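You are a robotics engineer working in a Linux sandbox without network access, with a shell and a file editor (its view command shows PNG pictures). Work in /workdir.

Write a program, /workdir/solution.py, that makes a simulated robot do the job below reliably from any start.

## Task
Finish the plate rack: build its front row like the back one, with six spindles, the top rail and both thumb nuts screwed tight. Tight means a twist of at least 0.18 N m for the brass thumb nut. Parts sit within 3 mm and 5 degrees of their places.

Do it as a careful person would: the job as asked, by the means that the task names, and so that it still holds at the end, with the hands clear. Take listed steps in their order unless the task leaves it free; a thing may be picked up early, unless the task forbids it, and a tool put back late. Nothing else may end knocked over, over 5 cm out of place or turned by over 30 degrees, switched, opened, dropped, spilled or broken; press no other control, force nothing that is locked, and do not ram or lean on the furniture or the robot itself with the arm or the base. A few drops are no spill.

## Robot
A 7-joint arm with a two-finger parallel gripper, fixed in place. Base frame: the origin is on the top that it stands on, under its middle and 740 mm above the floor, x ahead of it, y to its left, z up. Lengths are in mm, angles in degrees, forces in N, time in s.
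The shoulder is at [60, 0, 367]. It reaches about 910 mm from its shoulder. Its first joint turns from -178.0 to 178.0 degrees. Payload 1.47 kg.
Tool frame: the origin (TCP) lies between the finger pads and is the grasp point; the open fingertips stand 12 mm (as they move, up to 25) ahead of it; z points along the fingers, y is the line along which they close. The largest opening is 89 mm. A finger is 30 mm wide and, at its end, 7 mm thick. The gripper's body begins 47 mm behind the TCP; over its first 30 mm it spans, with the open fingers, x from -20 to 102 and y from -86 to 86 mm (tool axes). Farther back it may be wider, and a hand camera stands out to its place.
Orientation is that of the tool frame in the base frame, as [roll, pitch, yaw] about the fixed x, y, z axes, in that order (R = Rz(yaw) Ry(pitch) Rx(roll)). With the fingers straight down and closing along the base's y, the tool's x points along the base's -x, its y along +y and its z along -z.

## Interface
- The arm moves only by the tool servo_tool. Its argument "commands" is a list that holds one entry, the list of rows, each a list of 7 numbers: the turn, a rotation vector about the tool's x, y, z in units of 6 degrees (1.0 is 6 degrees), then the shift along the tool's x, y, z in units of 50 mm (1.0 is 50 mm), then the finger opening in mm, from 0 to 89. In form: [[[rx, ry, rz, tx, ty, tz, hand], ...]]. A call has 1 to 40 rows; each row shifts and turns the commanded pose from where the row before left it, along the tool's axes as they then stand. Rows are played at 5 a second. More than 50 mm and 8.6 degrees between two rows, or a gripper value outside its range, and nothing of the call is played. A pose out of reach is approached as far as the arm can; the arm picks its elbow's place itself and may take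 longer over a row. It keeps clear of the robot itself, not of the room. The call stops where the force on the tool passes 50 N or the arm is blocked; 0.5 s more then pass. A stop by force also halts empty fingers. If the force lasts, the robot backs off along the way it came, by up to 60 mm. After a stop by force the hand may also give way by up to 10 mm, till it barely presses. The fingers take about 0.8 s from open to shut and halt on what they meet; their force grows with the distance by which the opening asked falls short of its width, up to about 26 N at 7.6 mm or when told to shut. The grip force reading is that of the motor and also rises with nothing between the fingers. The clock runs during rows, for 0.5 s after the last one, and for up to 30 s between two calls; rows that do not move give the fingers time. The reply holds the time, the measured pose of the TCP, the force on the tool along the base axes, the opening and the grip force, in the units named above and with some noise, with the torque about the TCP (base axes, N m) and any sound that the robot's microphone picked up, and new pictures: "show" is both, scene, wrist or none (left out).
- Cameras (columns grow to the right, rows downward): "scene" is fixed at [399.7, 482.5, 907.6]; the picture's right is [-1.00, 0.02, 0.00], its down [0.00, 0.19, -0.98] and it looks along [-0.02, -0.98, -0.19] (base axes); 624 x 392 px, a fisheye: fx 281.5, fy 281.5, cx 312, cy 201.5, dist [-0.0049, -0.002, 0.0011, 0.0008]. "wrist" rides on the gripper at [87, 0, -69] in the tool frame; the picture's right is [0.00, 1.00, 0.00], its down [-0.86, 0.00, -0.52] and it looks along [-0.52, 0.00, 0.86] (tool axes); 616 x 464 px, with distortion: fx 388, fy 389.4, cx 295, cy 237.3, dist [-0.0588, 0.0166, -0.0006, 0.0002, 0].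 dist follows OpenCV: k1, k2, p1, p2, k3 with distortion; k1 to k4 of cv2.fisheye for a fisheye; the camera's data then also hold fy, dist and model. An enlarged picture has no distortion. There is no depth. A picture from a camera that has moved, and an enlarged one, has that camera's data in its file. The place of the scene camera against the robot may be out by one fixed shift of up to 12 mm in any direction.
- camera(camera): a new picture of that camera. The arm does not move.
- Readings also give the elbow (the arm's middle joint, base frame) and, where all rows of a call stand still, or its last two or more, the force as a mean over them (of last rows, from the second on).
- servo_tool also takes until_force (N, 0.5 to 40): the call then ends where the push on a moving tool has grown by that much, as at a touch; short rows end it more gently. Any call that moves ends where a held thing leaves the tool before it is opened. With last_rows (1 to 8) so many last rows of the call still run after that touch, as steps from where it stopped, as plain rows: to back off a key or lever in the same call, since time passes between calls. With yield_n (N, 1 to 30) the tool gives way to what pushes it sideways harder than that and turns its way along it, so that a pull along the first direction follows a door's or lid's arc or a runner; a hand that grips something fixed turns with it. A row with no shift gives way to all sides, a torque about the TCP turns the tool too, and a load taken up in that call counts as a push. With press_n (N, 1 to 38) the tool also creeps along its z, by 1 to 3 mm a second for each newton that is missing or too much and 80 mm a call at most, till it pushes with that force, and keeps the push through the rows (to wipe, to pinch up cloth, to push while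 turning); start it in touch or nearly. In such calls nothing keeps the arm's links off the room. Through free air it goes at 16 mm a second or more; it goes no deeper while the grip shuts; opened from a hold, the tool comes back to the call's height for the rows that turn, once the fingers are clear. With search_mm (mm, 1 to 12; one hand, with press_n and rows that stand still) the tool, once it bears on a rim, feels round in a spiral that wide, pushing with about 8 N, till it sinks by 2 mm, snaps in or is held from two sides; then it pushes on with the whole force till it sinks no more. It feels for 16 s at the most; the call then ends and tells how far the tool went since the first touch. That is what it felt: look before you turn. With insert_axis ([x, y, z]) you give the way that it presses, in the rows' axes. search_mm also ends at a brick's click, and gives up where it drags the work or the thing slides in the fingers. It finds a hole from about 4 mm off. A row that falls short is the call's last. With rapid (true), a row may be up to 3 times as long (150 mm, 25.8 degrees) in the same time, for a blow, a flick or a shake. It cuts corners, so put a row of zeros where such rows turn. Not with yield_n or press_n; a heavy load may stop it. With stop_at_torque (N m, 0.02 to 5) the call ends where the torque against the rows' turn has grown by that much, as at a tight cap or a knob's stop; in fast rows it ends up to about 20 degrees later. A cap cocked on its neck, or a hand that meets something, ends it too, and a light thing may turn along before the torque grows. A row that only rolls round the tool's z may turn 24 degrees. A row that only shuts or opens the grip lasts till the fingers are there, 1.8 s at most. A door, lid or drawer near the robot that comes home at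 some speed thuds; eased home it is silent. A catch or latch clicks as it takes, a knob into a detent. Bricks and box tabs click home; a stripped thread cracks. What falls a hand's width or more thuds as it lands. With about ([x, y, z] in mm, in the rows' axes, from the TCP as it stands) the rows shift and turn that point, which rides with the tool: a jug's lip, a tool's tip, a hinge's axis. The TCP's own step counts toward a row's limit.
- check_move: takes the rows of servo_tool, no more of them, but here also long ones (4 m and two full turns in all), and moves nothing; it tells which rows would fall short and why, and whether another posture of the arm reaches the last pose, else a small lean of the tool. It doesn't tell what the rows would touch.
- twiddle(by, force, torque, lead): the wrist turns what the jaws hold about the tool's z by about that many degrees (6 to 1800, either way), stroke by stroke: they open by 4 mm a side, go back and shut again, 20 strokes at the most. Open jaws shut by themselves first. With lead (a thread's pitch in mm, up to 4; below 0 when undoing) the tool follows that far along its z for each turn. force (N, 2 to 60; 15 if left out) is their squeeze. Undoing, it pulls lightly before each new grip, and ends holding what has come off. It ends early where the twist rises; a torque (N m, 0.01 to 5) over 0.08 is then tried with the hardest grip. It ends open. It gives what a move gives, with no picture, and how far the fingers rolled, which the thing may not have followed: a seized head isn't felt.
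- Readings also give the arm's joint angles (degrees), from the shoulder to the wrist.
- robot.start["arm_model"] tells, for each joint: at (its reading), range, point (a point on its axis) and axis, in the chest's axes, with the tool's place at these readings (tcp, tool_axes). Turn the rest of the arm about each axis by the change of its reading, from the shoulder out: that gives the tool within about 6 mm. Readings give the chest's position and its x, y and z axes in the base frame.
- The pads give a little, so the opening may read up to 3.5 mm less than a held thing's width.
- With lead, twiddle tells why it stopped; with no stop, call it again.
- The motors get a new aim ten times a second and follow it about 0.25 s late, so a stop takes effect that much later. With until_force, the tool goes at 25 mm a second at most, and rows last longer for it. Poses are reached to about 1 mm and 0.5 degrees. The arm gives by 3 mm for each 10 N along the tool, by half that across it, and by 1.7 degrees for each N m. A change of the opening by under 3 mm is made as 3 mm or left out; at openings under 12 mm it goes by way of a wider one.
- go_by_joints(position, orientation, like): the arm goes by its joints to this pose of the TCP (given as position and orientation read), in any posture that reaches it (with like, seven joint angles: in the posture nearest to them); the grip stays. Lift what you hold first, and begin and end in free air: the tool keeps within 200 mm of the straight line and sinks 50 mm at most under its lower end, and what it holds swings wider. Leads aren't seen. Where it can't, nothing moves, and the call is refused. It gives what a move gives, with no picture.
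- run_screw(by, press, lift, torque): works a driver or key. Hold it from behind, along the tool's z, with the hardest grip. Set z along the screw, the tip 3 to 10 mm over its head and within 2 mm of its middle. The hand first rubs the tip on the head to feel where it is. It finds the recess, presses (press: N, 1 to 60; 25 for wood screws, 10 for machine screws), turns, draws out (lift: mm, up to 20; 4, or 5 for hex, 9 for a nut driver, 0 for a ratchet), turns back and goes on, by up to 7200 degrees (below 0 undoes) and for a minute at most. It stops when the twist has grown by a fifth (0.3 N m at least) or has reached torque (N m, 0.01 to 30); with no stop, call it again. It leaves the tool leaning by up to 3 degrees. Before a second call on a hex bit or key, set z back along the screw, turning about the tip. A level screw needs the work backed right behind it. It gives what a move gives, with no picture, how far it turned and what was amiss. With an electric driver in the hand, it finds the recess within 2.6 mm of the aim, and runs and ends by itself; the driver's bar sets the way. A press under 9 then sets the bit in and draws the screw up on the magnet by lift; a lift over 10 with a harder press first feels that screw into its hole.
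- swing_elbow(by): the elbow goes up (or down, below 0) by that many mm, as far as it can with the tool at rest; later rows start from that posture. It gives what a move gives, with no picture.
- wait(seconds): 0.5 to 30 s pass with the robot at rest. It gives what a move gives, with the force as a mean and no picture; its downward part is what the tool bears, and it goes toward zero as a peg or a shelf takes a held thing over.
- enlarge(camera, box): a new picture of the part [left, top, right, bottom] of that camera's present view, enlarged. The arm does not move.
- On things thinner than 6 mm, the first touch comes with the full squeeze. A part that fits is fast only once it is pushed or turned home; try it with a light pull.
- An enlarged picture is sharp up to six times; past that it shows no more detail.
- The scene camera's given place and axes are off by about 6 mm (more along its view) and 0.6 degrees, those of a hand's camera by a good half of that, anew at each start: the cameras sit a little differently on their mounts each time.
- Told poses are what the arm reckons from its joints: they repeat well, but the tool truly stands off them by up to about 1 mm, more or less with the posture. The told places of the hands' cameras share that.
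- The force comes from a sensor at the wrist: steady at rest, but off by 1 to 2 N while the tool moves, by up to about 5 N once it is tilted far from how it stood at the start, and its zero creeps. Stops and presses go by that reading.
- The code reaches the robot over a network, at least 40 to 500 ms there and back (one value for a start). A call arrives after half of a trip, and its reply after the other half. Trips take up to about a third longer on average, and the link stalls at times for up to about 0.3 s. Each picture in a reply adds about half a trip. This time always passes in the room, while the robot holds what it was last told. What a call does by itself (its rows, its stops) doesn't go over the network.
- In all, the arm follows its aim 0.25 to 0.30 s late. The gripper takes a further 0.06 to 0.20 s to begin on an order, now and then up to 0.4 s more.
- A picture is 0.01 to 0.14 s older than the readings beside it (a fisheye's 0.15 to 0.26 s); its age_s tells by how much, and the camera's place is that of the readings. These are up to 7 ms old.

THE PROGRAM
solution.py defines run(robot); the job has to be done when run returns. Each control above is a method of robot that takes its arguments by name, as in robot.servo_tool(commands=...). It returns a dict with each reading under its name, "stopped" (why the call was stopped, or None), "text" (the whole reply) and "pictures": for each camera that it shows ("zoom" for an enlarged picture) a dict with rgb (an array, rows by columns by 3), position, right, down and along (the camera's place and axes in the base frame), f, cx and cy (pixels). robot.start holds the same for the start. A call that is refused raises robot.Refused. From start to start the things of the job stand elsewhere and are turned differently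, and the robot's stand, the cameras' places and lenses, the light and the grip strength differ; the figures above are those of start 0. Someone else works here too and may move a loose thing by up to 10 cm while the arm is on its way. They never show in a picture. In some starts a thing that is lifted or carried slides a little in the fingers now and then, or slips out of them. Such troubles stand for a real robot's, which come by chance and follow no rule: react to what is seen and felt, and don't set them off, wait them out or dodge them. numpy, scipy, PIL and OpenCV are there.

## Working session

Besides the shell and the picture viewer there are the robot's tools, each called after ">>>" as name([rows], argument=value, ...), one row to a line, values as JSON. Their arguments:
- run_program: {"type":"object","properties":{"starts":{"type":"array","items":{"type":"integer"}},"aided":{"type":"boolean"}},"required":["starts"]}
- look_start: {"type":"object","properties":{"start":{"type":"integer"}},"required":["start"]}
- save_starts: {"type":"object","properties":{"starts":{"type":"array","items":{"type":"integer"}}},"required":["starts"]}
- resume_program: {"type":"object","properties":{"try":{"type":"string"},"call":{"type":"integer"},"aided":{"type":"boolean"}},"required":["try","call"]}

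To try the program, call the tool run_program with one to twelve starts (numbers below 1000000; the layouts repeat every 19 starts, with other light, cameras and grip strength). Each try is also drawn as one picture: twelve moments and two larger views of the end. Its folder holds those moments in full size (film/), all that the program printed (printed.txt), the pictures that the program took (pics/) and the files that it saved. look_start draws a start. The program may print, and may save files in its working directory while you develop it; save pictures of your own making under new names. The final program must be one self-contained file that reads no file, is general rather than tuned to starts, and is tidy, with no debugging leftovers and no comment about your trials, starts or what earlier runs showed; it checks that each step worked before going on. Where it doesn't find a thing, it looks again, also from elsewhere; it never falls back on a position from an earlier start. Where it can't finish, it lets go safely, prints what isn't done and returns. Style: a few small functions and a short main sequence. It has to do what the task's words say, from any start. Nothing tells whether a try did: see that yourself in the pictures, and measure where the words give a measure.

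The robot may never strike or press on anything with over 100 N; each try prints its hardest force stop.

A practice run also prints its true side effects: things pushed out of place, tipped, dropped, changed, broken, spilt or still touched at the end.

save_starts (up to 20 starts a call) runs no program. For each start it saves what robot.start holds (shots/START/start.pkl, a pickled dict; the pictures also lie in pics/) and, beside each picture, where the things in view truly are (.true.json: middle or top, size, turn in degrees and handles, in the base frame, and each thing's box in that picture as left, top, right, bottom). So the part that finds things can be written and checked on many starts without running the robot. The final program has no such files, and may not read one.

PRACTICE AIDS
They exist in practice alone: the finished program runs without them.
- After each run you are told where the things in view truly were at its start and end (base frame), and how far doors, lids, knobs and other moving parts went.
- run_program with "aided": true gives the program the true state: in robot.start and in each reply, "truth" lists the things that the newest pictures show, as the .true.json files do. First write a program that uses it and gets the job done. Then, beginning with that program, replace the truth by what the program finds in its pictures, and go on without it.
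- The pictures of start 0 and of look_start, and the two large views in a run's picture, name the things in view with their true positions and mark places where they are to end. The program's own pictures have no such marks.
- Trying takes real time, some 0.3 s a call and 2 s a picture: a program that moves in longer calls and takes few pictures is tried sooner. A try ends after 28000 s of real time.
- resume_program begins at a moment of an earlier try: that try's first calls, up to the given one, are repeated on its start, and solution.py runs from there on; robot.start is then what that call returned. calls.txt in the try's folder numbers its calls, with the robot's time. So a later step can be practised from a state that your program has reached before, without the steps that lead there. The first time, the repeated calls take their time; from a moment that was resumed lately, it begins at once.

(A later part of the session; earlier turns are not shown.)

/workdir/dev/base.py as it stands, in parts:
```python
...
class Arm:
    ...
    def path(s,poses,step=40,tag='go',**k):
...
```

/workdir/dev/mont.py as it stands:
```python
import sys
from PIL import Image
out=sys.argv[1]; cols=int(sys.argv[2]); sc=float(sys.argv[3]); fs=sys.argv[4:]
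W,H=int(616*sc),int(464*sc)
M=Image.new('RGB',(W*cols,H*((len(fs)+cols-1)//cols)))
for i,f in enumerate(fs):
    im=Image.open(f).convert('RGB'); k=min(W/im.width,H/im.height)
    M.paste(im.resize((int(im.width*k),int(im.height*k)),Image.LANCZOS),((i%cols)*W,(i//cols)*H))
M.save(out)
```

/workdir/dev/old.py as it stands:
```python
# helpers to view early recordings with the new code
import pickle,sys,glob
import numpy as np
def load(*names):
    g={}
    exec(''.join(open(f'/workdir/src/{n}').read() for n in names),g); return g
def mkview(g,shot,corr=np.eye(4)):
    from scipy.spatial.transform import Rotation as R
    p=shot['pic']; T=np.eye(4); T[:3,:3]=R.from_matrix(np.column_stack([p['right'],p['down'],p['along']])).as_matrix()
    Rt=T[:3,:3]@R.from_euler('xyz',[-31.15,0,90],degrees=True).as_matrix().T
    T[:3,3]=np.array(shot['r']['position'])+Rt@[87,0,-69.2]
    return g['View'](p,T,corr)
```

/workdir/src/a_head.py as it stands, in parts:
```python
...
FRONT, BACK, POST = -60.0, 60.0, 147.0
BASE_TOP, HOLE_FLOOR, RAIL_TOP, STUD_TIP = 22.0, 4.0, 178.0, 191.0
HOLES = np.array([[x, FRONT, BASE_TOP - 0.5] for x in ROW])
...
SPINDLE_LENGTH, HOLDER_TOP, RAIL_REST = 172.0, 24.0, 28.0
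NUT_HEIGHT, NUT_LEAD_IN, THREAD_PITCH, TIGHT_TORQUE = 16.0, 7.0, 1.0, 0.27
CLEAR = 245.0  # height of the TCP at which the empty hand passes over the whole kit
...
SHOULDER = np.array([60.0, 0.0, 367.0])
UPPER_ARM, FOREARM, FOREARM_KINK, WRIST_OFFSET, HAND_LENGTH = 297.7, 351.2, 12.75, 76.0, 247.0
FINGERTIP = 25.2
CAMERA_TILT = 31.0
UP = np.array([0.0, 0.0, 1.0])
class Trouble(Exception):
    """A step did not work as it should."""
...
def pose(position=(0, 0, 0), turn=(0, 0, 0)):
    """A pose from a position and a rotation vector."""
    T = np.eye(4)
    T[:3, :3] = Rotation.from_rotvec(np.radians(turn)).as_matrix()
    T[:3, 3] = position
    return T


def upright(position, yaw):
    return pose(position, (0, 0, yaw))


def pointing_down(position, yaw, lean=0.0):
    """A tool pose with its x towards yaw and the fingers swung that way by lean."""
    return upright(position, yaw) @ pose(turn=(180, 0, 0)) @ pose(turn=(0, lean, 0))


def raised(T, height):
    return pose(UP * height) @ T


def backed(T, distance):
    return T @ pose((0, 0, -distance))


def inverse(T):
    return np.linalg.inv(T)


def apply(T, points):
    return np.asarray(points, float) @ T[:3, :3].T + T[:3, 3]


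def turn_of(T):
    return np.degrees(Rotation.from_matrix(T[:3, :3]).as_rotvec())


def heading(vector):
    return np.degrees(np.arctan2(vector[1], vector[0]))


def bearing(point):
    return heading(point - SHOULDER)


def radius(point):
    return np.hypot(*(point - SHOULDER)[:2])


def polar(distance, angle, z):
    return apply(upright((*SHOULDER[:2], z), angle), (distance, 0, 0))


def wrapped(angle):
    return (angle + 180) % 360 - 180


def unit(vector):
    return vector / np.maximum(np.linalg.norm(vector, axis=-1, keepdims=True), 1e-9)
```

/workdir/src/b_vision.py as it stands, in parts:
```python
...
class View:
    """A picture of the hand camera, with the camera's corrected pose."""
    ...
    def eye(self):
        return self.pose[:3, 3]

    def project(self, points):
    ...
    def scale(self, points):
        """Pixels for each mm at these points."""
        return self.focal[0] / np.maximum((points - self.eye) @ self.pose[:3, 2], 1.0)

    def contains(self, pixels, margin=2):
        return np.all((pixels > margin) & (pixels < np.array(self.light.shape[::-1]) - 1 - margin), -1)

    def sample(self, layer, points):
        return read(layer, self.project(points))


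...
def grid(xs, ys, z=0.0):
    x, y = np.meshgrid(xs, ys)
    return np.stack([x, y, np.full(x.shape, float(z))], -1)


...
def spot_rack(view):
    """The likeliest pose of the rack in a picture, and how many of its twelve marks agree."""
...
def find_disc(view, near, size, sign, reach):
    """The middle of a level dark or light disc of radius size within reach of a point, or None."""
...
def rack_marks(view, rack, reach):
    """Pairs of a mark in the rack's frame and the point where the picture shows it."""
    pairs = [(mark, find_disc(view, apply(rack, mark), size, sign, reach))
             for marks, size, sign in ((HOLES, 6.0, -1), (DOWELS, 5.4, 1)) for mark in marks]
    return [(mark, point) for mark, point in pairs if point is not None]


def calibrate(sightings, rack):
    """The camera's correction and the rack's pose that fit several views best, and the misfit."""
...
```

View /workdir/pics/m.png

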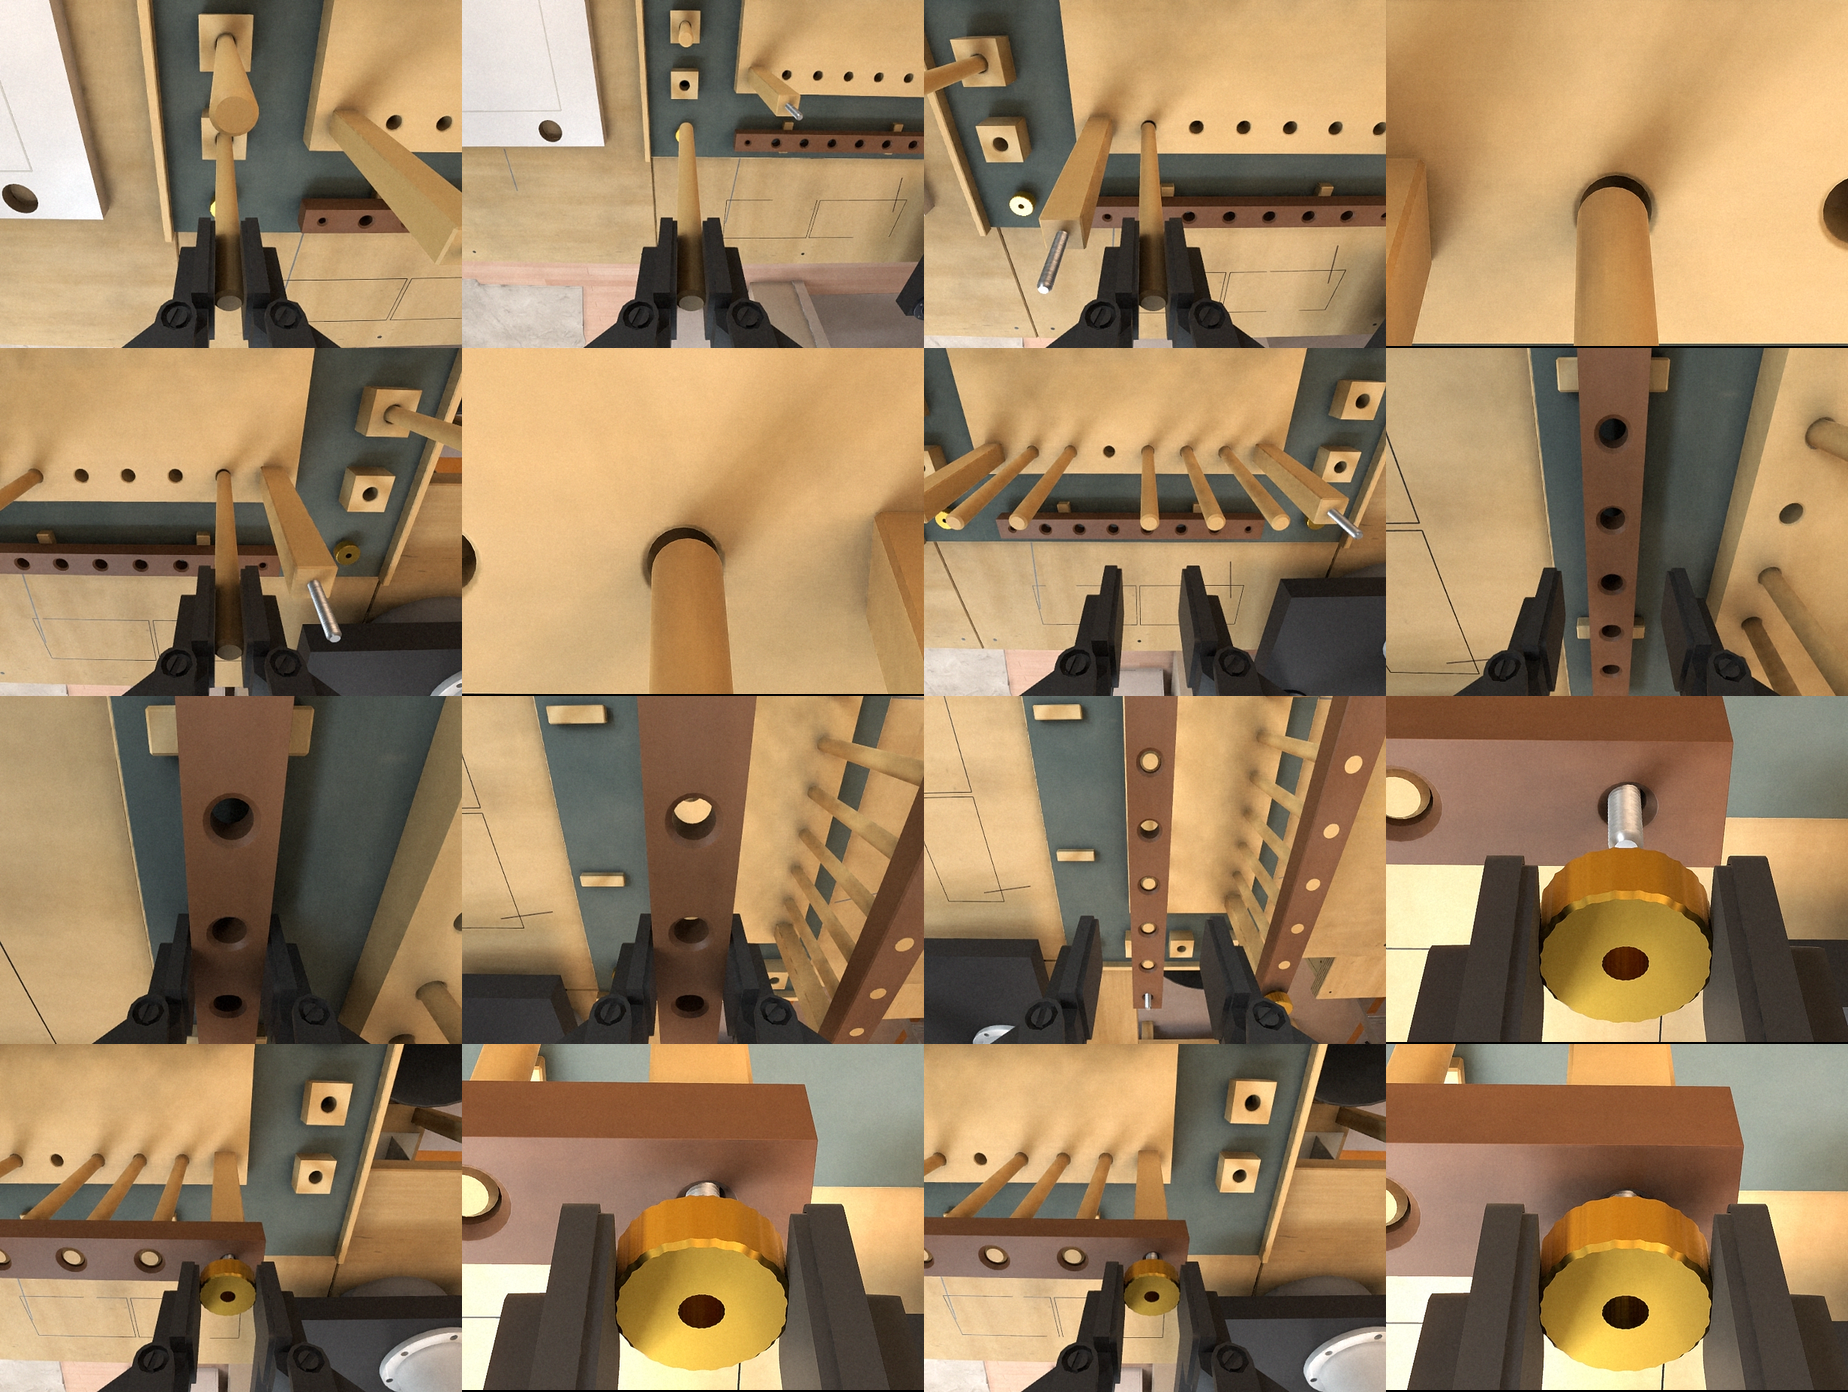

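```bash
cd /workdir; python - <<'E'
import pickle,json,glob,numpy as np
s=pickle.load(open('shots/0/start.pkl','rb'))
print(s.keys()); print(s['arm_model'])
p=s['pictures']['wrist']; print({k:v for k,v in p.items() if k!='rgb'})
names={}
for i in range(19):
    for f in glob.glob(f'shots/{i}/pics/*true.json'):
        d=json.load(open(f))
        d=d if isinstance(d,list) else d.get('things',d)
        for t in d: names.setdefault(t['name'],[]).append(i)
print({k:len(v) for k,v in names.items()})
D=pickle.load(open('runs/009_start0/shots.pkl','rb'))
for t in D['truth']: print(t)
E
```

```text
dict_keys(['stopped', 'text', 'time_s', 'position', 'orientation', 'ft_force', 'ft_torque', 'opening', 'finger_force', 'joint angles', 'elbow', 'chest position', 'chest axes', 'pictures', 'arm_model'])
{'at': [48.83, 4.01, 5.82, 91.17, -0.42, 84.86, -125.32], 'range': [[-175.0, 175.0], [-116.0, 118.0], [-175.0, 175.0], [-3.0, 181.0], [-175.0, 175.0], [-95.0, 178.0], [-175.0, 175.0]], 'point': [[60.0, 0.0, 0.0], [60.0, 0.0, 0.0], [73.5, 15.4, 292.3], [103.8, 58.2, 288.7], [305.5, 341.8, 335.0], [305.5, 341.8, 335.0], [349.5, 403.8, 238.0]], 'axis': [[0.0, 0.0, 1.0], [-0.7528, 0.6583, 0.0], [0.0461, 0.0527, 0.9975], [-0.8155, 0.5787, 0.0071], [0.5759, 0.8126, -0.09], [-0.8159, 0.5782, -0.0002], [0.0, -0.0005, -1.0]], 'slides': [False, False, False, False, False, False, False], 'tcp': [349.5, 403.7, 88.2], 'tool_axes': [[-1.0, 0.0, 0.0], [0.0, 1.0, -0.0005], [0.0, -0.0005, -1.0]]}
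{'position': array([264. , 404.2, 524.5]), 'right': array([-8.e-04,  1.e+00,  7.e-04]), 'down': array([8.558e-01, 2.000e-04, 5.172e-01]), 'along': array([ 0.5172,  0.0011, -0.8558]), 'f': 388.0, 'cx': 295.0, 'cy': 237.3, 'fy': 389.4, 'dist': array([-0.0588,  0.0166, -0.0006,  0.0002,  0.    ]), 'model': 'radial', 'age_s': 0.034}
{'plate rack': 38, 'maple spindle': 228, 'walnut top rail': 38, 'brass thumb nut': 72, 'plate rack kit board': 18}
{'name': 'plate rack', 'centre': [574.0, 78.0, 231.0], 'size': [340.0, 170.0, 194.0], 'yaw': 90.0, 'tilt': 0, 'foot_top_z': [134.0, 328.0]}
{'name': 'maple spindle', 'centre': [648.0, -163.0, 220.0], 'size': [12.0, 12.0, 172.0], 'yaw': 90.0, 'tilt': 0, 'foot_top_z': [134.0, 306.0]}
{'name': 'maple spindle', 'centre': [578.0, -162.0, 220.0], 'size': [12.0, 12.0, 172.0], 'yaw': 90.0, 'tilt': 0, 'foot_top_z': [134.0, 306.0]}
{'name': 'maple spindle', 'centre': [508.0, -162.0, 220.0], 'size': [12.0, 12.0, 172.0], 'yaw': 90.0, 'tilt': 0, 'foot_top_z': [134.0, 306.0]}
{'name': 'maple spindle', 'centre': [650.0, 317.0, 220.0], 'size': [12.0, 12.0, 172.0], 'yaw': 90.0, 'tilt': 0, 'foot_top_z': [134.0, 306.0]}
{'name': 'maple spindle', 'centre': [580.0, 318.0, 220.0], 'size': [12.0, 12.0, 172.0], 'yaw': 90.0, 'tilt': 0, 'foot_top_z': [134.0, 306.0]}
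{'name': 'maple spindle', 'centre': [510.0, 318.0, 220.0], 'size': [12.0, 12.0, 172.0], 'yaw': 90.0, 'tilt': 0, 'foot_top_z': [134.0, 306.0]}
{'name': 'walnut top rail', 'centre': [729.0, 77.0, 153.0], 'size': [330.0, 28.0, 18.0], 'yaw': 90.0, 'tilt': 0, 'foot_top_z': [144.0, 162.0]}
{'name': 'brass thumb nut', 'centre': [723.0, -163.0, 142.0], 'size': [25.0, 25.0, 16.0], 'yaw': 90.0, 'tilt': 0, 'foot_top_z': [134.0, 150.0]}
{'name': 'brass thumb nut', 'centre': [725.0, 317.0, 142.0], 'size': [25.0, 25.0, 16.0], 'yaw': 90.0, 'tilt': 0, 'foot_top_z': [134.0, 150.0]}
```

>>> look_start(start=8)

```text
time_s: 0.0
position: [450.2, -169.9, 339.9]
orientation: [180.0, 0.0, 180.0]
ft_force: [0.0, 0.0, 0.0]
ft_torque: [0.0, 0.0, 0.0]
opening: 88.9
finger_force: 0.1
joint angles: [-58.4, -10.5, 32.8, 124.3, 6.3, 64.7, 151.3]
elbow: [79.0, 23.9, 662.8]
chest position: [0.2, -0.0, 367.0]
chest axes: [[1.0, 0.0004, 0.0], [-0.0004, 1.0, 0.0], [0.0, 0.0, 1.0]]
pictures: runs/013_start8/pics/000_scene.png, runs/013_start8/pics/000_wrist.png
```

```bash
cd /workdir; python dev/mont.py pics/m.png 3 0.9 runs/013_start8/pics/000_scene.png runs/013_start8/pics/000_wrist.png runs/009_start8/film/$(ls runs/009_start8/film | tail -1) $(ls runs/009_start8/pics/*wrist.png | sed -n '2p;3p;6p'); ls runs/009_start8/film; python - <<'E'
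import pickle,json,glob,numpy as np
for i in range(19):
    s=pickle.load(open(f'shots/{i}/start.pkl','rb'))
    d=json.load(open(glob.glob(f'shots/{i}/pics/*scene.true.json')[0]))
    d=d if isinstance(d,list) else d.get('things',d)
    print(i,s['position'],[(t['centre'],t['size']) for t in d if 'board' in t['name']], s['joint angles'])
E
```

```text
00_0s.png
01_7s.png
02_7s.png
03_12s.png
04_18s.png
05_23s.png
06_23s.png
07_29s.png
08_35s.png
09_40s.png
10_40s.png
11_42s.png
0 [349.5, 403.6, 455.2] [] [48.8, 4.0, 5.8, 91.2, -0.4, 84.9, -125.3]
1 [377.9, 148.4, 451.8] [([597.0, 88.0, 139.0], [600.0, 320.0, 38.0])] [63.6, -29.0, -28.8, 119.7, -13.5, 86.4, -141.2]
2 [442.1, 174.5, 366.4] [([323.0, 157.0, 19.0], [600.0, 320.0, 38.0])] [68.1, -14.4, -39.8, 121.8, -9.7, 69.6, -147.3]
3 [457.7, 67.1, 309.6] [] [88.5, -37.4, -68.0, 129.8, -36.7, 70.6, -140.6]
4 [281.9, 367.2, 500.6] [] [50.5, -8.0, 7.5, 97.0, 1.0, 90.9, -122.1]
5 [306.7, -365.7, 384.5] [([401.0, -296.0, 19.0], [600.0, 320.0, 38.0])] [-58.9, -7.2, 2.7, 115.3, 0.4, 71.8, 123.7]
6 [145.5, 431.6, 393.6] [([316.0, 406.0, 19.0], [600.0, 320.0, 38.0])] [72.0, -7.6, 6.4, 114.2, 0.9, 73.4, -101.9]
7 [124.1, 355.5, 339.2] [([325.0, 364.0, 19.0], [600.0, 320.0, 38.0])] [72.1, -21.6, 6.9, 136.1, 2.8, 65.4, -102.8]
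8 [450.2, -169.9, 339.9] [] [-58.4, -10.5, 32.8, 124.3, 6.3, 64.7, 151.3]
9 [276.9, -423.6, 352.2] [([428.0, -342.0, 19.0], [600.0, 320.0, 38.0])] [-63.3, 0.3, 0.4, 112.4, 0.0, 67.3, 117.2]
10 [14.8, 392.0, 392.3] [] [88.5, -16.4, 7.1, 122.9, 2.1, 73.4, -85.3]
11 [390.4, -35.2, 354.1] [] [50.8, -42.5, -44.7, 137.2, -29.1, 77.6, -158.6]
12 [232.4, 289.3, 416.7] [] [51.8, -28.0, 5.8, 128.4, 2.8, 79.5, -123.6]
13 [260.2, 270.8, 322.4] [] [46.0, -25.9, 6.8, 142.4, 3.3, 63.4, -129.4]
14 [310.0, -273.5, 378.2] [([467.0, -282.0, 19.0], [600.0, 320.0, 38.0])] [-52.6, -20.9, 4.4, 129.3, 1.6, 71.5, 130.9]
15 [378.4, -10.6, 507.7] [] [-93.7, -59.4, 41.5, 109.3, 39.4, 116.2, 130.5]
16 [460.2, -50.0, 326.9] [([525.0, 93.0, 19.0], [600.0, 320.0, 38.0])] [-94.0, -51.1, 67.5, 126.4, 46.5, 82.3, 134.6]
17 [452.9, 93.9, 319.6] [] [91.6, -36.9, -66.6, 128.6, -35.4, 71.8, -137.5]
18 [416.9, 200.3, 324.2] [([309.0, 158.0, 19.0], [600.0, 320.0, 38.0])] [58.6, -12.7, -27.5, 129.3, -6.7, 62.0, -145.4]
```

View /workdir/pics/m.png

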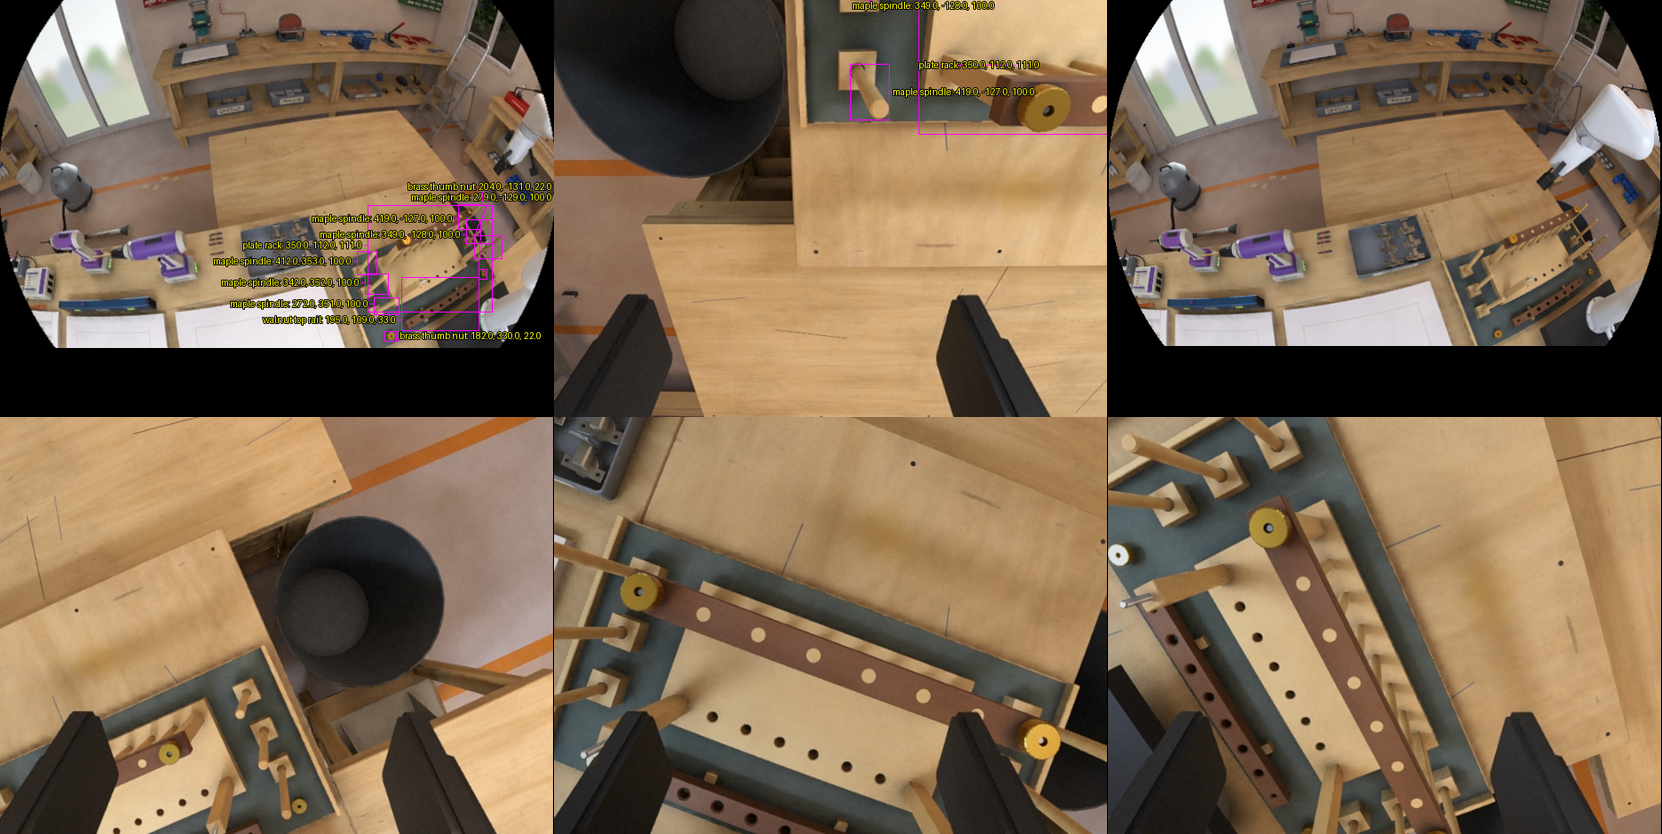

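```bash
cd /workdir; cat > dev/t6.py <<'E'
import sys; sys.path.insert(0,'dev')
from old import *
g=load('a_head.py','b_vision.py'); globals().update({k:v for k,v in g.items() if not k.startswith('__')})
D=pickle.load(open('runs/009_start8/shots.pkl','rb')); C,rack=pickle.load(open('runs/009_start8/cal.pkl','rb'))
out=[]
for s in D['shots'][1:9]:
    v=mkview(g,s,C)
    P=grid(np.arange(-100,300,1.),np.arange(200,-200,-1.),100)
    im=v.sample(v.rgb,P)*v.contains(v.project(P))[...,None]
    im=np.clip(255*(im/255)**.6,0,255).astype(np.uint8)
    for k in range(0,400,50): im[k,::4]=im[::4,k]=(255,0,0)
    out.append(im)
cv2.imwrite('pics/m.png',np.vstack([np.hstack(out[:4]),np.hstack(out[4:])])[...,::-1])
E
python dev/t6.py
```

```text
(no output)
```

View /workdir/pics/m.png

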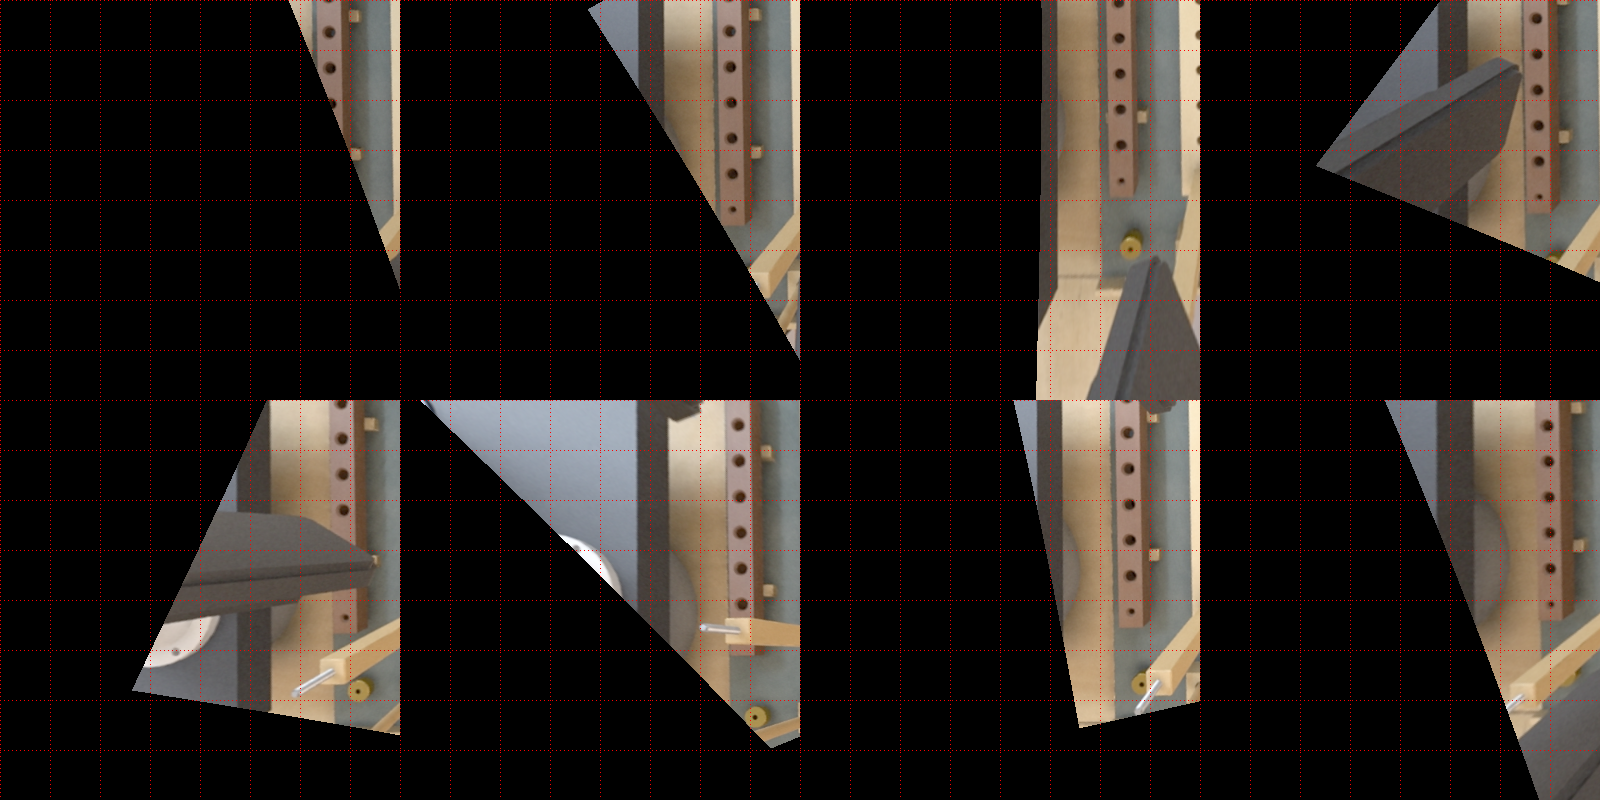

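```bash
cd /workdir; df -h . | tail -1; cat > src/d_arm.py <<'E'
# ---------------------------------------------------------------- the arm

def yaw_of(tool):
    return heading(tool[:3, 1]) + 90


def twist_of(tool, near=0.0):
    """Roughly the angle of the arm's last joint at a pose."""
    return near + wrapped(bearing(tool[:3, 3]) - yaw_of(tool) - near)


def route(a, b, step, twist=0.0):
    """Poses from a to b that swing round the robot and keep its last joint within range."""
    start, end = (np.array([radius(T[:3, 3]), bearing(T[:3, 3]), T[2, 3], 0.0]) for T in (a, b))
    end[3] = end[1] - start[1] - twist_of(b) + twist_of(a, twist)
    tilt = turn_of(inverse(upright((0, 0, 0), end[3]) @ a) @ b)
    length = np.linalg.norm((end - start) * (1, np.radians(max(start[0], end[0])), 1, 0))
    count = int(max(length / step, (abs(end[3]) + np.linalg.norm(tilt)) / 8)) + 1
    level = pose(-a[:3, 3]) @ a
    return [upright(polar(*place[:3]), place[3]) @ level @ pose(turn=tilt * share)
            for share in np.arange(1, count + 1) / count for place in [start + share * (end - start)]]


def camera_pose(picture):
    T = pose(picture["position"])
    T[:3, :3] = Rotation.from_matrix(np.column_stack([picture[k] for k in ("right", "down", "along")])).as_matrix()
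    return T


class Arm:
    """The robot's controls in terms of poses; aim is the pose that its motors are told to hold."""

    def __init__(self, robot):
        self.robot, self.reading = robot, robot.start
        self.aim, self.opening = self.tool, 89.0
        self.mount = inverse(self.tool) @ camera_pose(robot.start["pictures"]["wrist"])
        self.correction = np.eye(4)

    @property
    def tool(self):
        T = pose(self.reading["position"])
        T[:3, :3] = Rotation.from_euler("xyz", self.reading["orientation"], degrees=True).as_matrix()
        return T

    def rows(self, poses):
        steps = [inverse(a) @ b for a, b in zip([self.aim, *poses], poses)]
        return [[float(x) for x in (*turn_of(s) / 6, *s[:3, 3] / 50, self.opening)] for s in steps]

    def path(self, goals, step):
        poses = route(self.aim, goals[0], step, self.reading["joint angles"][6])
        return poses + [T for a, b in zip(goals, goals[1:]) for T in route(a, b, step)]

    def can_reach(self, goals):
        poses = self.path(goals, 45)
        sparse = poses[::-(len(poses) // 40 + 1)][::-1]
        return "would fall short" not in self.robot.check_move(commands=[self.rows(sparse)])

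    def play(self, poses, **options):
        """Runs through the poses; returns why the robot stopped early, or None."""
        for first in range(0, len(poses), 40):
            batch = poses[first:first + 40]
            self.reading = self.robot.servo_tool(commands=[self.rows(batch)], **options)
            stopped = self.reading["stopped"] or next((k for k in self.reading if "out of reach" in k), None)
            if stopped:
                self.aim = self.tool
                return stopped
            self.aim = batch[-1]
        return None

    def move(self, *goals, step=40):
        """A move through free air, which ends at rest."""
        stopped = self.play(self.path(goals, step) + [goals[-1]] * 2)
        if stopped:
            raise Trouble(f"the arm was stopped: {stopped}")
        error = inverse(self.aim) @ self.tool
        if np.linalg.norm(error[:3, 3]) > 1.8 or np.linalg.norm(turn_of(error)) > 0.8:
            self.aim = self.tool

    def place(self, goal):
        """A short move that is corrected until the tool stands right over the goal."""
        self.move(goal, step=15)
        for _ in range(3):
            error = goal @ inverse(self.tool)
            if np.linalg.norm((goal - self.tool)[:2, 3]) < 0.4:
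                break
            self.move(error @ self.aim)

    def feel_down(self, depth, force, step):
        """Goes straight down until it meets something; tells whether it did."""
        return bool(self.play(self.path([raised(self.aim, -depth)], step), until_force=force))

    def grip(self, opening):
        self.opening = opening
        self.play([self.aim] * 2)

    def level_elbow(self):
        if abs(self.reading["joint angles"][2]) > 20:
            self.reading = self.robot.swing_elbow(by=300)

    def view(self, picture):
        told = camera_pose(picture)
        told[:3, 3] = (self.tool @ self.mount)[:3, 3]
        return View(picture, told, self.correction)

    def look(self):
        return self.view(self.robot.camera(camera="wrist")["pictures"]["wrist"])

    def zoom(self, view, point, size):
        """An enlarged picture, size mm wide, of a point in the present view."""
        half = np.array([0.5, 0.375]) * max(size * view.scale(point), 104)
        middle = np.clip(view.project(point), half, view.light.shape[::-1] - half)
        box = [int(x) for x in (*middle - half, *middle + half)]
        return self.view(self.robot.enlarge(camera="wrist", box=box)["pictures"]["zoom"])


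E
cat > src/e_plan.py <<'E'
# ---------------------------------------------------------------- choosing poses

# The hand behind its fingers as balls (x, y, z, radius), and the kit as boxes (low and high corner).
HAND = np.array([(0, y, z, 14) for y in (-57, -30, 30, 57) for z in (-50, -68, -85)]
                + [(0, y, z, 32) for y in (-22, 22) for z in (-77, -100, -130)]
                + [(x, 0, z, 21) for x in (50, 87) for z in (-78, -92)]
                + [(-42, 0, z, 18) for z in (-95, -120)] + [(0, 0, z, 48) for z in (-170, -210, -247)], float)
KIT = [((-999, -999, -99), (999, 999, 0)), ((-170, -85, 0), (170, 85, BASE_TOP)),
       ((-165, BACK - 14, 0), (165, BACK + 14, RAIL_TOP + NUT_HEIGHT)),
       ((-165, FRONT - 12, 0), (165, FRONT + 12, RAIL_TOP))]
KIT += [((x - 12, FRONT - 12, 0), (x + 12, FRONT + 12, STUD_TIP)) for x in (-POST, POST)]
BOARD = np.array([(-300, -195), (300, 125)])


def posture(tool):
    """The wrist and the elbow at a tool pose, and how far the wrist is bent."""
    fingers, hub = tool[:3, 2], backed(tool, HAND_LENGTH)[:3, 3]
    out = unit((hub - SHOULDER) * (1, 1, 0))
    wrist = hub - WRIST_OFFSET * unit(out - fingers * (out @ fingers))
    reach = wrist - SHOULDER
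    span = np.linalg.norm(reach)
    corner = np.arccos(np.clip((FOREARM ** 2 + span ** 2 - UPPER_ARM ** 2) / (2 * FOREARM * span), -1, 1))
    slope = np.arctan2(reach[2], reach @ out) - corner
    elbow = wrist - FOREARM * (out * np.cos(slope) + UP * np.sin(slope))
    return wrist, elbow, np.degrees(slope - np.arctan2(fingers[2], fingers @ out)) - FOREARM_KINK


def within_reach(tool):
    """The pose, shifted towards the robot or away from it as far as the arm's reach asks."""
    for _ in range(4):
        span = np.linalg.norm(posture(tool)[0] - SHOULDER)
        tool = pose(unit((tool[:3, 3] - SHOULDER) * (1, 1, 0)) * (np.clip(span, 200, 630) - span)) @ tool
    return tool


def awkwardness(tool, rack, boxes=KIT):
    """A cost that grows near the arm's limits, near the kit, and low down beside the board."""
    wrist, elbow, bend = posture(tool)
    span = np.linalg.norm(wrist - SHOULDER)
    centres = apply(inverse(rack), np.vstack([apply(tool, HAND[:, :3]), np.linspace(wrist, elbow, 8)]))
    radii = np.append(HAND[:, 3], [50] * 8)
    low, high = np.transpose(boxes, (1, 0, 2))[:, :, None]
    gap = np.min(np.linalg.norm(centres - np.clip(centres, low, high), axis=-1) - radii)
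    beyond = np.linalg.norm(centres[:, :2] - np.clip(centres[:, :2], *BOARD), axis=1) + radii / 2
    exposed = np.max(np.minimum(beyond, 200 - centres[:, 2] + radii))
    limits = [(span - 605) / 25, (230 - span) / 45, (35 - bend) / 18, (abs(twist_of(tool)) - 110) / 30,
              (22 - gap) / 12, exposed / 90]
    return np.sum(np.maximum(limits, 0) ** 4) + 0.2 * (twist_of(tool) / 100) ** 2


def viewpoint(arm, target, distance, twist=0.0, lean=CAMERA_TILT):
    """A tool pose from which the camera looks at a point, as nearly as the arm's reach allows."""
    tool = pointing_down((0, 0, 0), bearing(target) - twist, lean)
    camera = tool @ arm.mount
    return within_reach(pose(target - distance * camera[:3, 2] - camera[:3, 3]) @ tool)


E
cat > src/f_steps.py <<'E'
# ---------------------------------------------------------------- steps

def look_from(arm, tool):
    arm.move(tool)
    arm.level_elbow()
    return arm.look()


def scan_for_rack(arm):
    arm.move(within_reach(raised(arm.aim, max(0, 500 - arm.aim[2, 3]))))
    start = np.clip(bearing(arm.aim[:3, 3]), -40, 40)
    for angle in start + np.array([0, -45, 45, -90, 90, 120, -120, 20, -20]):
        target = polar(480, angle, 60)
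        for _ in range(3):
            rack, score = spot_rack(look_from(arm, viewpoint(arm, target, 560)))
            if score >= 10:
                return rack
            if score < 5 or not 200 < radius(rack[:3, 3]) < 800:
                break
            target = np.append(rack[:2, 3], 60)
    raise Trouble("the rack was not found")


def locate_rack(arm):
    rack = scan_for_rack(arm)
    sightings = []
    for twist, lean in ((-100, CAMERA_TILT), (-90, 12), (0, CAMERA_TILT), (90, 12), (100, CAMERA_TILT)):
        view = look_from(arm, viewpoint(arm, apply(rack, (0, -15, 100)), 340, twist, lean))
        seen, score = spot_rack(view)
        marks = rack_marks(view, seen, 8) if score >= 5 else []
        log('calib view', score, len(marks))
        if len(marks) >= 4:
            sightings.append((view, np.array([m for m, _ in marks]), view.project([p for _, p in marks])))
    arm.correction, rack, misfit = calibrate(sightings, rack)
    log('calib', misfit, arm.correction[:3, 3], turn_of(arm.correction))
    return rack


class Spindle:
    name, width, opening, hover = "spindle", 12.0, 30.0, 58.0
    grips = [pointing_down((0, 0, SPINDLE_LENGTH - 8), 0, lean) for lean in (0, 12, -12, 24, -24)]
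    turns = range(0, 360, 15)
    goal_turns = [side + turn for side in (-90, 90) for turn in (0, -20, 20, -40, 40)]


class Rail:
    name, width, opening, hover = "rail", 28.0, 40.0, 80.0
    grips = [pointing_down((x, 0, 23 + abs(lean) / 8), 0, lean) for x in (0, -42, 42) for lean in (0, 12, -12, 24, -24, 36)]
    turns = goal_turns = (0, 180)


class Nut:
    name, width, opening, hover = "thumb nut", 25.0, 42.0, 60.0
    grips = [pointing_down(UP * (4 + 15 * np.sin(np.radians(abs(lean)))), 0, lean) @ pose((0, 0, -FINGERTIP))
             for lean in (0, 12, -12, 24, -24, 33)]
    turns = goal_turns = range(0, 360, 15)


def turned(T, turns):
    return [T @ upright((0, 0, 0), turn) for turn in turns]


def way_in(rack, kind, grasp):
    hover = raised(grasp, kind.hover)
    return within_reach(backed(hover, (hover[2, 3] - rack[2, 3] - CLEAR) / hover[2, 2])), hover, grasp


def choose_grasp(arm, rack, kind, part, goal, boxes):
    options = []
    for grip in kind.grips:
        later = min(awkwardness(raised(T @ grip, 20), rack) for T in turned(goal, kind.goal_turns))
        later += 3 * (1 + grip[2, 2]) + (abs(grip[0, 3]) / 60) ** 2
        for T in turned(part, kind.turns):
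            options.append((later + sum(awkwardness(p, rack, boxes) for p in way_in(rack, kind, T @ grip)[1:]), T @ grip))
    for cost, grasp in sorted(options, key=lambda o: o[0])[:12]:
        ok = arm.can_reach(way_in(rack, kind, grasp))
        log('option', kind.name, round(cost, 2), 'r', radius(grasp[:3, 3]).round(), 'twist', twist_of(grasp).round(), 'lean', np.degrees(np.arcsin(grasp[2, 0])).round(),
            'x', apply(inverse(part), grasp[:3, 3])[0].round(), 'span', np.linalg.norm(posture(grasp)[0] - SHOULDER).round(), 'bend', posture(grasp)[2].round(), ok)
        if ok:
            return grasp
    raise Trouble(f"the {kind.name} is out of reach")


def take(arm, rack, kind, part, goal, boxes=KIT):
    for _ in range(3):
        grasp = choose_grasp(arm, rack, kind, part, goal, boxes)
        entry, hover, _ = way_in(rack, kind, grasp)
        arm.opening = kind.opening
        arm.move(entry)
        arm.level_elbow()
        arm.move(hover)
        seen = measure(arm, arm.look(), kind, part)
        if np.linalg.norm((seen - part)[:3, 3]) < 8:
            break
        log('MOVED', kind.name, part[:3, 3], seen[:3, 3])
        arm.move(entry)
        part = seen
    grasp = seen @ inverse(part) @ grasp
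    arm.place(raised(grasp, 36))
    if arm.feel_down(arm.tool[2, 3] - grasp[2, 3], 8, 5):
        raise Trouble("met something")
    arm.grip(0)
    if abs(arm.reading["opening"] - kind.width) > 3.5:
        raise Trouble("missed")
    held = inverse(arm.tool) @ seen
    arm.move(raised(arm.aim, kind.hover), step=15)
    return held, entry


def best_put(arm, rack, kind, held, goal):
    def cost(T):
        return awkwardness(raised(T, 20), rack) + 0.1 * abs(twist_of(T) - twist_of(arm.aim)) / 100
    along = upright((0, 0, 0), -yaw_of(arm.tool) + heading((arm.tool @ held)[:3, 0])) if kind is not Rail else np.eye(4)
    return min((T @ along for T in turned(goal, kind.goal_turns)), key=lambda T: cost(T @ inverse(held)))


def fit_spindle(arm, rack, hole):
    spindles = find_all(arm, rack, Spindle)
    goal = rack @ pose((*hole[:2], HOLE_FLOOR))
    part = min(spindles, key=lambda T: np.linalg.norm((T - goal)[:3, 3]))
    boxes = KIT + [(p - (8, 8, 0), p + (8, 8, SPINDLE_LENGTH)) for T in spindles for p in [apply(inverse(rack), T[:3, 3])]]
    held, _ = take(arm, rack, Spindle, part, goal, boxes)
    goal = best_put(arm, rack, Spindle, held, goal)
    over = raised(goal, Spindle.hover) @ inverse(held)
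    side = np.sign(apply(inverse(rack), part[:3, 3])[0])
    shift = lambda T, x, y: pose((apply(rack, (x, y, 0)) - T[:3, 3]) * (1, 1, 0)) @ T
    here = apply(inverse(rack), part[:3, 3])
    arm.move(shift(arm.aim, side * 196, here[1]), shift(over, side * 196, 0), shift(over, hole[0], 0), pose(-8 * unit(over[:3, 0] * (1, 1, 0))) @ over, step=25)
    for attempt in range(3):
        view = arm.look()
        held = measure_held(arm, view, Spindle, held)
        goal = goal @ pose((*apply(inverse(goal), find_hole(arm, view, apply(rack, hole)))[:2], 0))
        arm.place(raised(goal, BASE_TOP - HOLE_FLOOR + 5) @ inverse(held))
        arm.feel_down(30, 6, 1.5)
        depth = (arm.tool @ held)[2, 3] - goal[2, 3]
        log('spindle', hole[0], 'depth', round(depth, 1), arm.reading['ft_force'])
        if depth < 4:
            break
        arm.move(raised(arm.aim, 40))
    arm.grip(26)
    arm.move(raised(arm.aim, CLEAR + rack[2, 3] - arm.aim[2, 3]))


def fit_rail(arm, rack):
    goal = rack @ pose((0, FRONT, RAIL_TOP - 18))
    held, entry = take(arm, rack, Rail, find_all(arm, rack, Rail)[0], goal)
    goal = best_put(arm, rack, Rail, held, goal)
    arm.move(entry, raised(goal, 55) @ inverse(held), step=25)
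    held = measure_held(arm, arm.look(), Rail, held)
    arm.place(raised(goal, 36) @ inverse(held))
    arm.feel_down(42, 10, 1.2)
    log('rail depth', round((arm.tool @ held)[2, 3] - goal[2, 3], 1), arm.reading['ft_force'])
    arm.grip(44)
    arm.move(raised(arm.aim, CLEAR + rack[2, 3] - arm.aim[2, 3]))


def fit_nut(arm, rack, x):
    goal = rack @ pose((x, FRONT, STUD_TIP))
    part = min(find_all(arm, rack, Nut), key=lambda T: np.linalg.norm((T - goal)[:3, 3]))
    held, entry = take(arm, rack, Nut, part, goal)
    goal = best_put(arm, rack, Nut, held, goal)
    arm.move(entry, raised(goal, 22) @ inverse(held), step=25)
    held = measure_held(arm, arm.look(), Nut, held)
    arm.place(raised(goal, 4) @ inverse(held))
    arm.feel_down(16, 5, 1)
    depth = goal[2, 3] - (arm.tool @ held)[2, 3]
    log('nut depth', round(depth, 1), arm.reading['ft_force'])
    if depth < 5:
        arm.play([arm.aim], press_n=8, search_mm=4, insert_axis=[float(v) for v in -arm.tool[2, :3]])
        log('nut depth after search', round(goal[2, 3] - (arm.tool @ held)[2, 3], 1), arm.reading['ft_force'])
    nut = arm.tool @ held
    arm.grip(40)
    tools = [pointing_down(nut[:3, 3] + UP * (FINGERTIP + 4), yaw) for yaw in range(0, 360, 15)]
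    tool = min(tools, key=lambda T: awkwardness(T, rack) + (twist_of(T) / 60) ** 2)
    arm.move(raised(arm.aim, 30), raised(tool, 30))
    arm.look()
    arm.place(tool)
    for _ in range(6):
        arm.reading = arm.robot.twiddle(by=1800, lead=THREAD_PITCH, torque=TIGHT_TORQUE)
        arm.aim = arm.tool
        if arm.reading['stopped']:
            break
    arm.opening = 40
    arm.move(raised(arm.aim, CLEAR + rack[2, 3] - arm.aim[2, 3]))


def run(robot):
    arm = Arm(robot)
    rack = locate_rack(arm)
    for side in (-1, 1):
        look_from(arm, viewpoint(arm, apply(rack, (side * 220, -50, 60)), 360, 0, CAMERA_TILT + np.clip((radius(apply(rack, (side * 220, -50, 60))) - 520) / 10, 0, 25)))
    for hole in HOLES[[2, 1, 0, 3, 4, 5]]:
        fit_spindle(arm, rack, hole)
    look_from(arm, viewpoint(arm, apply(rack, (0, -100, 60)), 360, 0, CAMERA_TILT + np.clip((radius(apply(rack, (0, -100, 60))) - 520) / 10, 0, 25)))
    fit_rail(arm, rack)
    for x in (-POST, POST):
        view = look_from(arm, viewpoint(arm, apply(rack, (x, -60, 100)), 320, 0, CAMERA_TILT + np.clip((radius(apply(rack, (x, -60, 100))) - 520) / 10, 0, 25)))
        fit_nut(arm, true_rack(), x)
    look_from(arm, viewpoint(arm, apply(rack, (0, -60, 170)), 300, 0))
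E
cat > dev/dbg.py <<'E'


# ================================================================ development wrapper
import pickle, traceback
np.set_printoptions(precision=1, suppress=True, linewidth=200)
LOG, CALLS, STATE = [], [], {'truth': [], 'n': 0, 't': 0}


def log(*a):
    LOG.append(f"[{STATE['n']} {STATE['t']:.0f}s] " + ' '.join(str(x) for x in a))


class Spy:
    def __init__(s, robot):
        s.robot, s.start = robot, robot.start
        s.note('start', {}, robot.start)

    def note(s, name, k, r):
        if r.get('truth'):
            STATE['truth'] = r['truth']
        STATE['t'] = r.get('time_s', STATE['t'])
        import sys
        f, who = sys._getframe(2), []
        while f and f.f_code.co_name != 'run':
            who.append(f.f_code.co_name); f = f.f_back
        CALLS.append(dict(n=STATE['n'], name=name, who=who, args={a: b for a, b in k.items() if a != 'commands'},
                          r={a: b for a, b in r.items() if a != 'pictures'},
                          pics={c: {a: b for a, b in p.items() if a != 'rgb'} for c, p in r.get('pictures', {}).items()}))
        odd = {a: str(b)[:150] for a, b in r.items() if a == 'heard' or 'reach' in a or 'fall short' in a or 'rolled' in a or 'went since' in a}
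        if odd or (r.get('stopped') and 'until_force' not in k) or name == 'twiddle':
            log('  !', name, who[:3], (r.get('stopped') or '')[:150], odd, r.get('position'), r.get('opening'), r.get('joint angles'))

    def __getattr__(s, name):
        def call(**k):
            r = getattr(s.robot, name)(**k)
            STATE['n'] += 1
            s.note(name, k, r)
            return r
        return call


_run, _Arm = run, Arm


class Arm(_Arm):
    def __init__(s, robot):
        super().__init__(robot); STATE['arm'] = s


def run(robot):
    try:
        _run(Spy(robot))
    except Exception:
        log('EXC', traceback.format_exc()[-700:])
        print(LOG[-1][-200:])
    open('log.txt', 'w').write('\n'.join(LOG) + '\n')
    pickle.dump(dict(calls=CALLS, correction=STATE['arm'].correction, mount=STATE['arm'].mount, extra=STATE.get('extra')), open('calls.pkl', 'wb'))
    print('end', STATE['n'], STATE['t'])
E
cat > dev/aided.py <<'E'


NAMES = {'spindle': 'maple spindle', 'rail': 'walnut top rail', 'thumb nut': 'brass thumb nut'}


def true_all(kind):
    return [upright((*t['centre'][:2], t['foot_top_z'][0]), t['yaw'] if kind is Rail else 0) for t in STATE['truth'] if t['name'] == NAMES[kind.name]]


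def true_rack():
    t = [t for t in STATE['truth'] if t['name'] == 'plate rack'][0]
    return upright((*t['centre'][:2], t['foot_top_z'][0]), t['yaw'])


def find_all(arm, rack, kind):
    return [T for T in true_all(kind) if np.any(abs(apply(inverse(rack), T[:3, 3])[:2]) > (175, 90))]


def measure(arm, view, kind, part):
    return min(true_all(kind), key=lambda T: np.linalg.norm((T - part)[:3, 3]))


def measure_held(arm, view, kind, held):
    guess = arm.tool @ held
    arm.zoom(view, apply(guess, (0, 0, 16 if kind is Nut else 0)), 70)
    if kind is Spindle:
        arm.zoom(view, apply(guess, (0, 0, 160)), 50)
    t = min((t for t in STATE['truth'] if t['name'] == NAMES[kind.name]), key=lambda t: np.linalg.norm(t['centre'] - arm.tool[:3, 3] + (UP * 80 if kind is Spindle else 0)))
    off = np.array(t['centre']) - apply(guess, (0, 0, {Spindle: 86, Rail: 9, Nut: 8}[kind]))
    log('held', kind.name, 'off', off, 'tilt', t['tilt'], 'SLID' if np.linalg.norm(off) > 2.2 or t['tilt'] > 1 else '', arm.reading['opening'])
    if np.linalg.norm(off) > 30:
        raise Trouble('lost')
    return inverse(arm.tool) @ pose(off) @ guess if np.linalg.norm(off) > 2.2 else held


def find_hole(arm, view, near):
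    found = find_disc(view, near, 6.0, -1, 5)
    log('hole', None if found is None else found - near)
    return near if found is None else found
E
cat src/a_head.py src/b_vision.py src/d_arm.py src/e_plan.py src/f_steps.py dev/aided.py dev/dbg.py > solution.py; python -c "import solution"; python - <<'E'
import pickle
for i in range(19):
    s=pickle.load(open(f'/workdir/shots/{i}/start.pkl','rb')); print(s['chest position'],s['arm_model']['point'][0],end='; ')
E
```

```text
/dev/vda        252G  1.6G   80G   2% /
[0.1, -0.1, 366.9] [60.0, 0.0, 0.0]; [-0.1, -0.1, 366.8] [60.0, 0.0, 0.0]; [0.1, -0.1, 367.0] [60.0, 0.0, 0.0]; [-0.0, -0.1, 367.1] [60.0, 0.0, 0.0]; [0.1, -0.1, 366.7] [60.0, 0.0, 0.0]; [0.1, -0.2, 367.0] [60.0, 0.0, 0.0]; [-0.2, -0.1, 367.2] [60.0, 0.0, 0.0]; [0.1, -0.1, 367.0] [60.0, 0.0, 0.0]; [0.2, -0.0, 367.0] [60.0, 0.0, 0.0]; [0.1, 0.0, 366.9] [60.0, 0.0, 0.0]; [-0.1, 0.1, 367.0] [60.0, 0.0, 0.0]; [-0.1, -0.1, 367.0] [60.0, 0.0, 0.0]; [-0.1, -0.0, 367.0] [60.0, 0.0, 0.0]; [-0.0, 0.0, 366.8] [60.0, 0.0, 0.0]; [0.1, -0.0, 366.9] [60.0, 0.0, 0.0]; [0.1, -0.0, 367.2] [60.0, 0.0, 0.0]; [0.1, 0.2, 367.0] [60.0, 0.0, 0.0]; [-0.1, -0.1, 367.0] [60.0, 0.0, 0.0]; [0.1, 0.1, 366.9] [60.0, 0.0, 0.0]; 
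```

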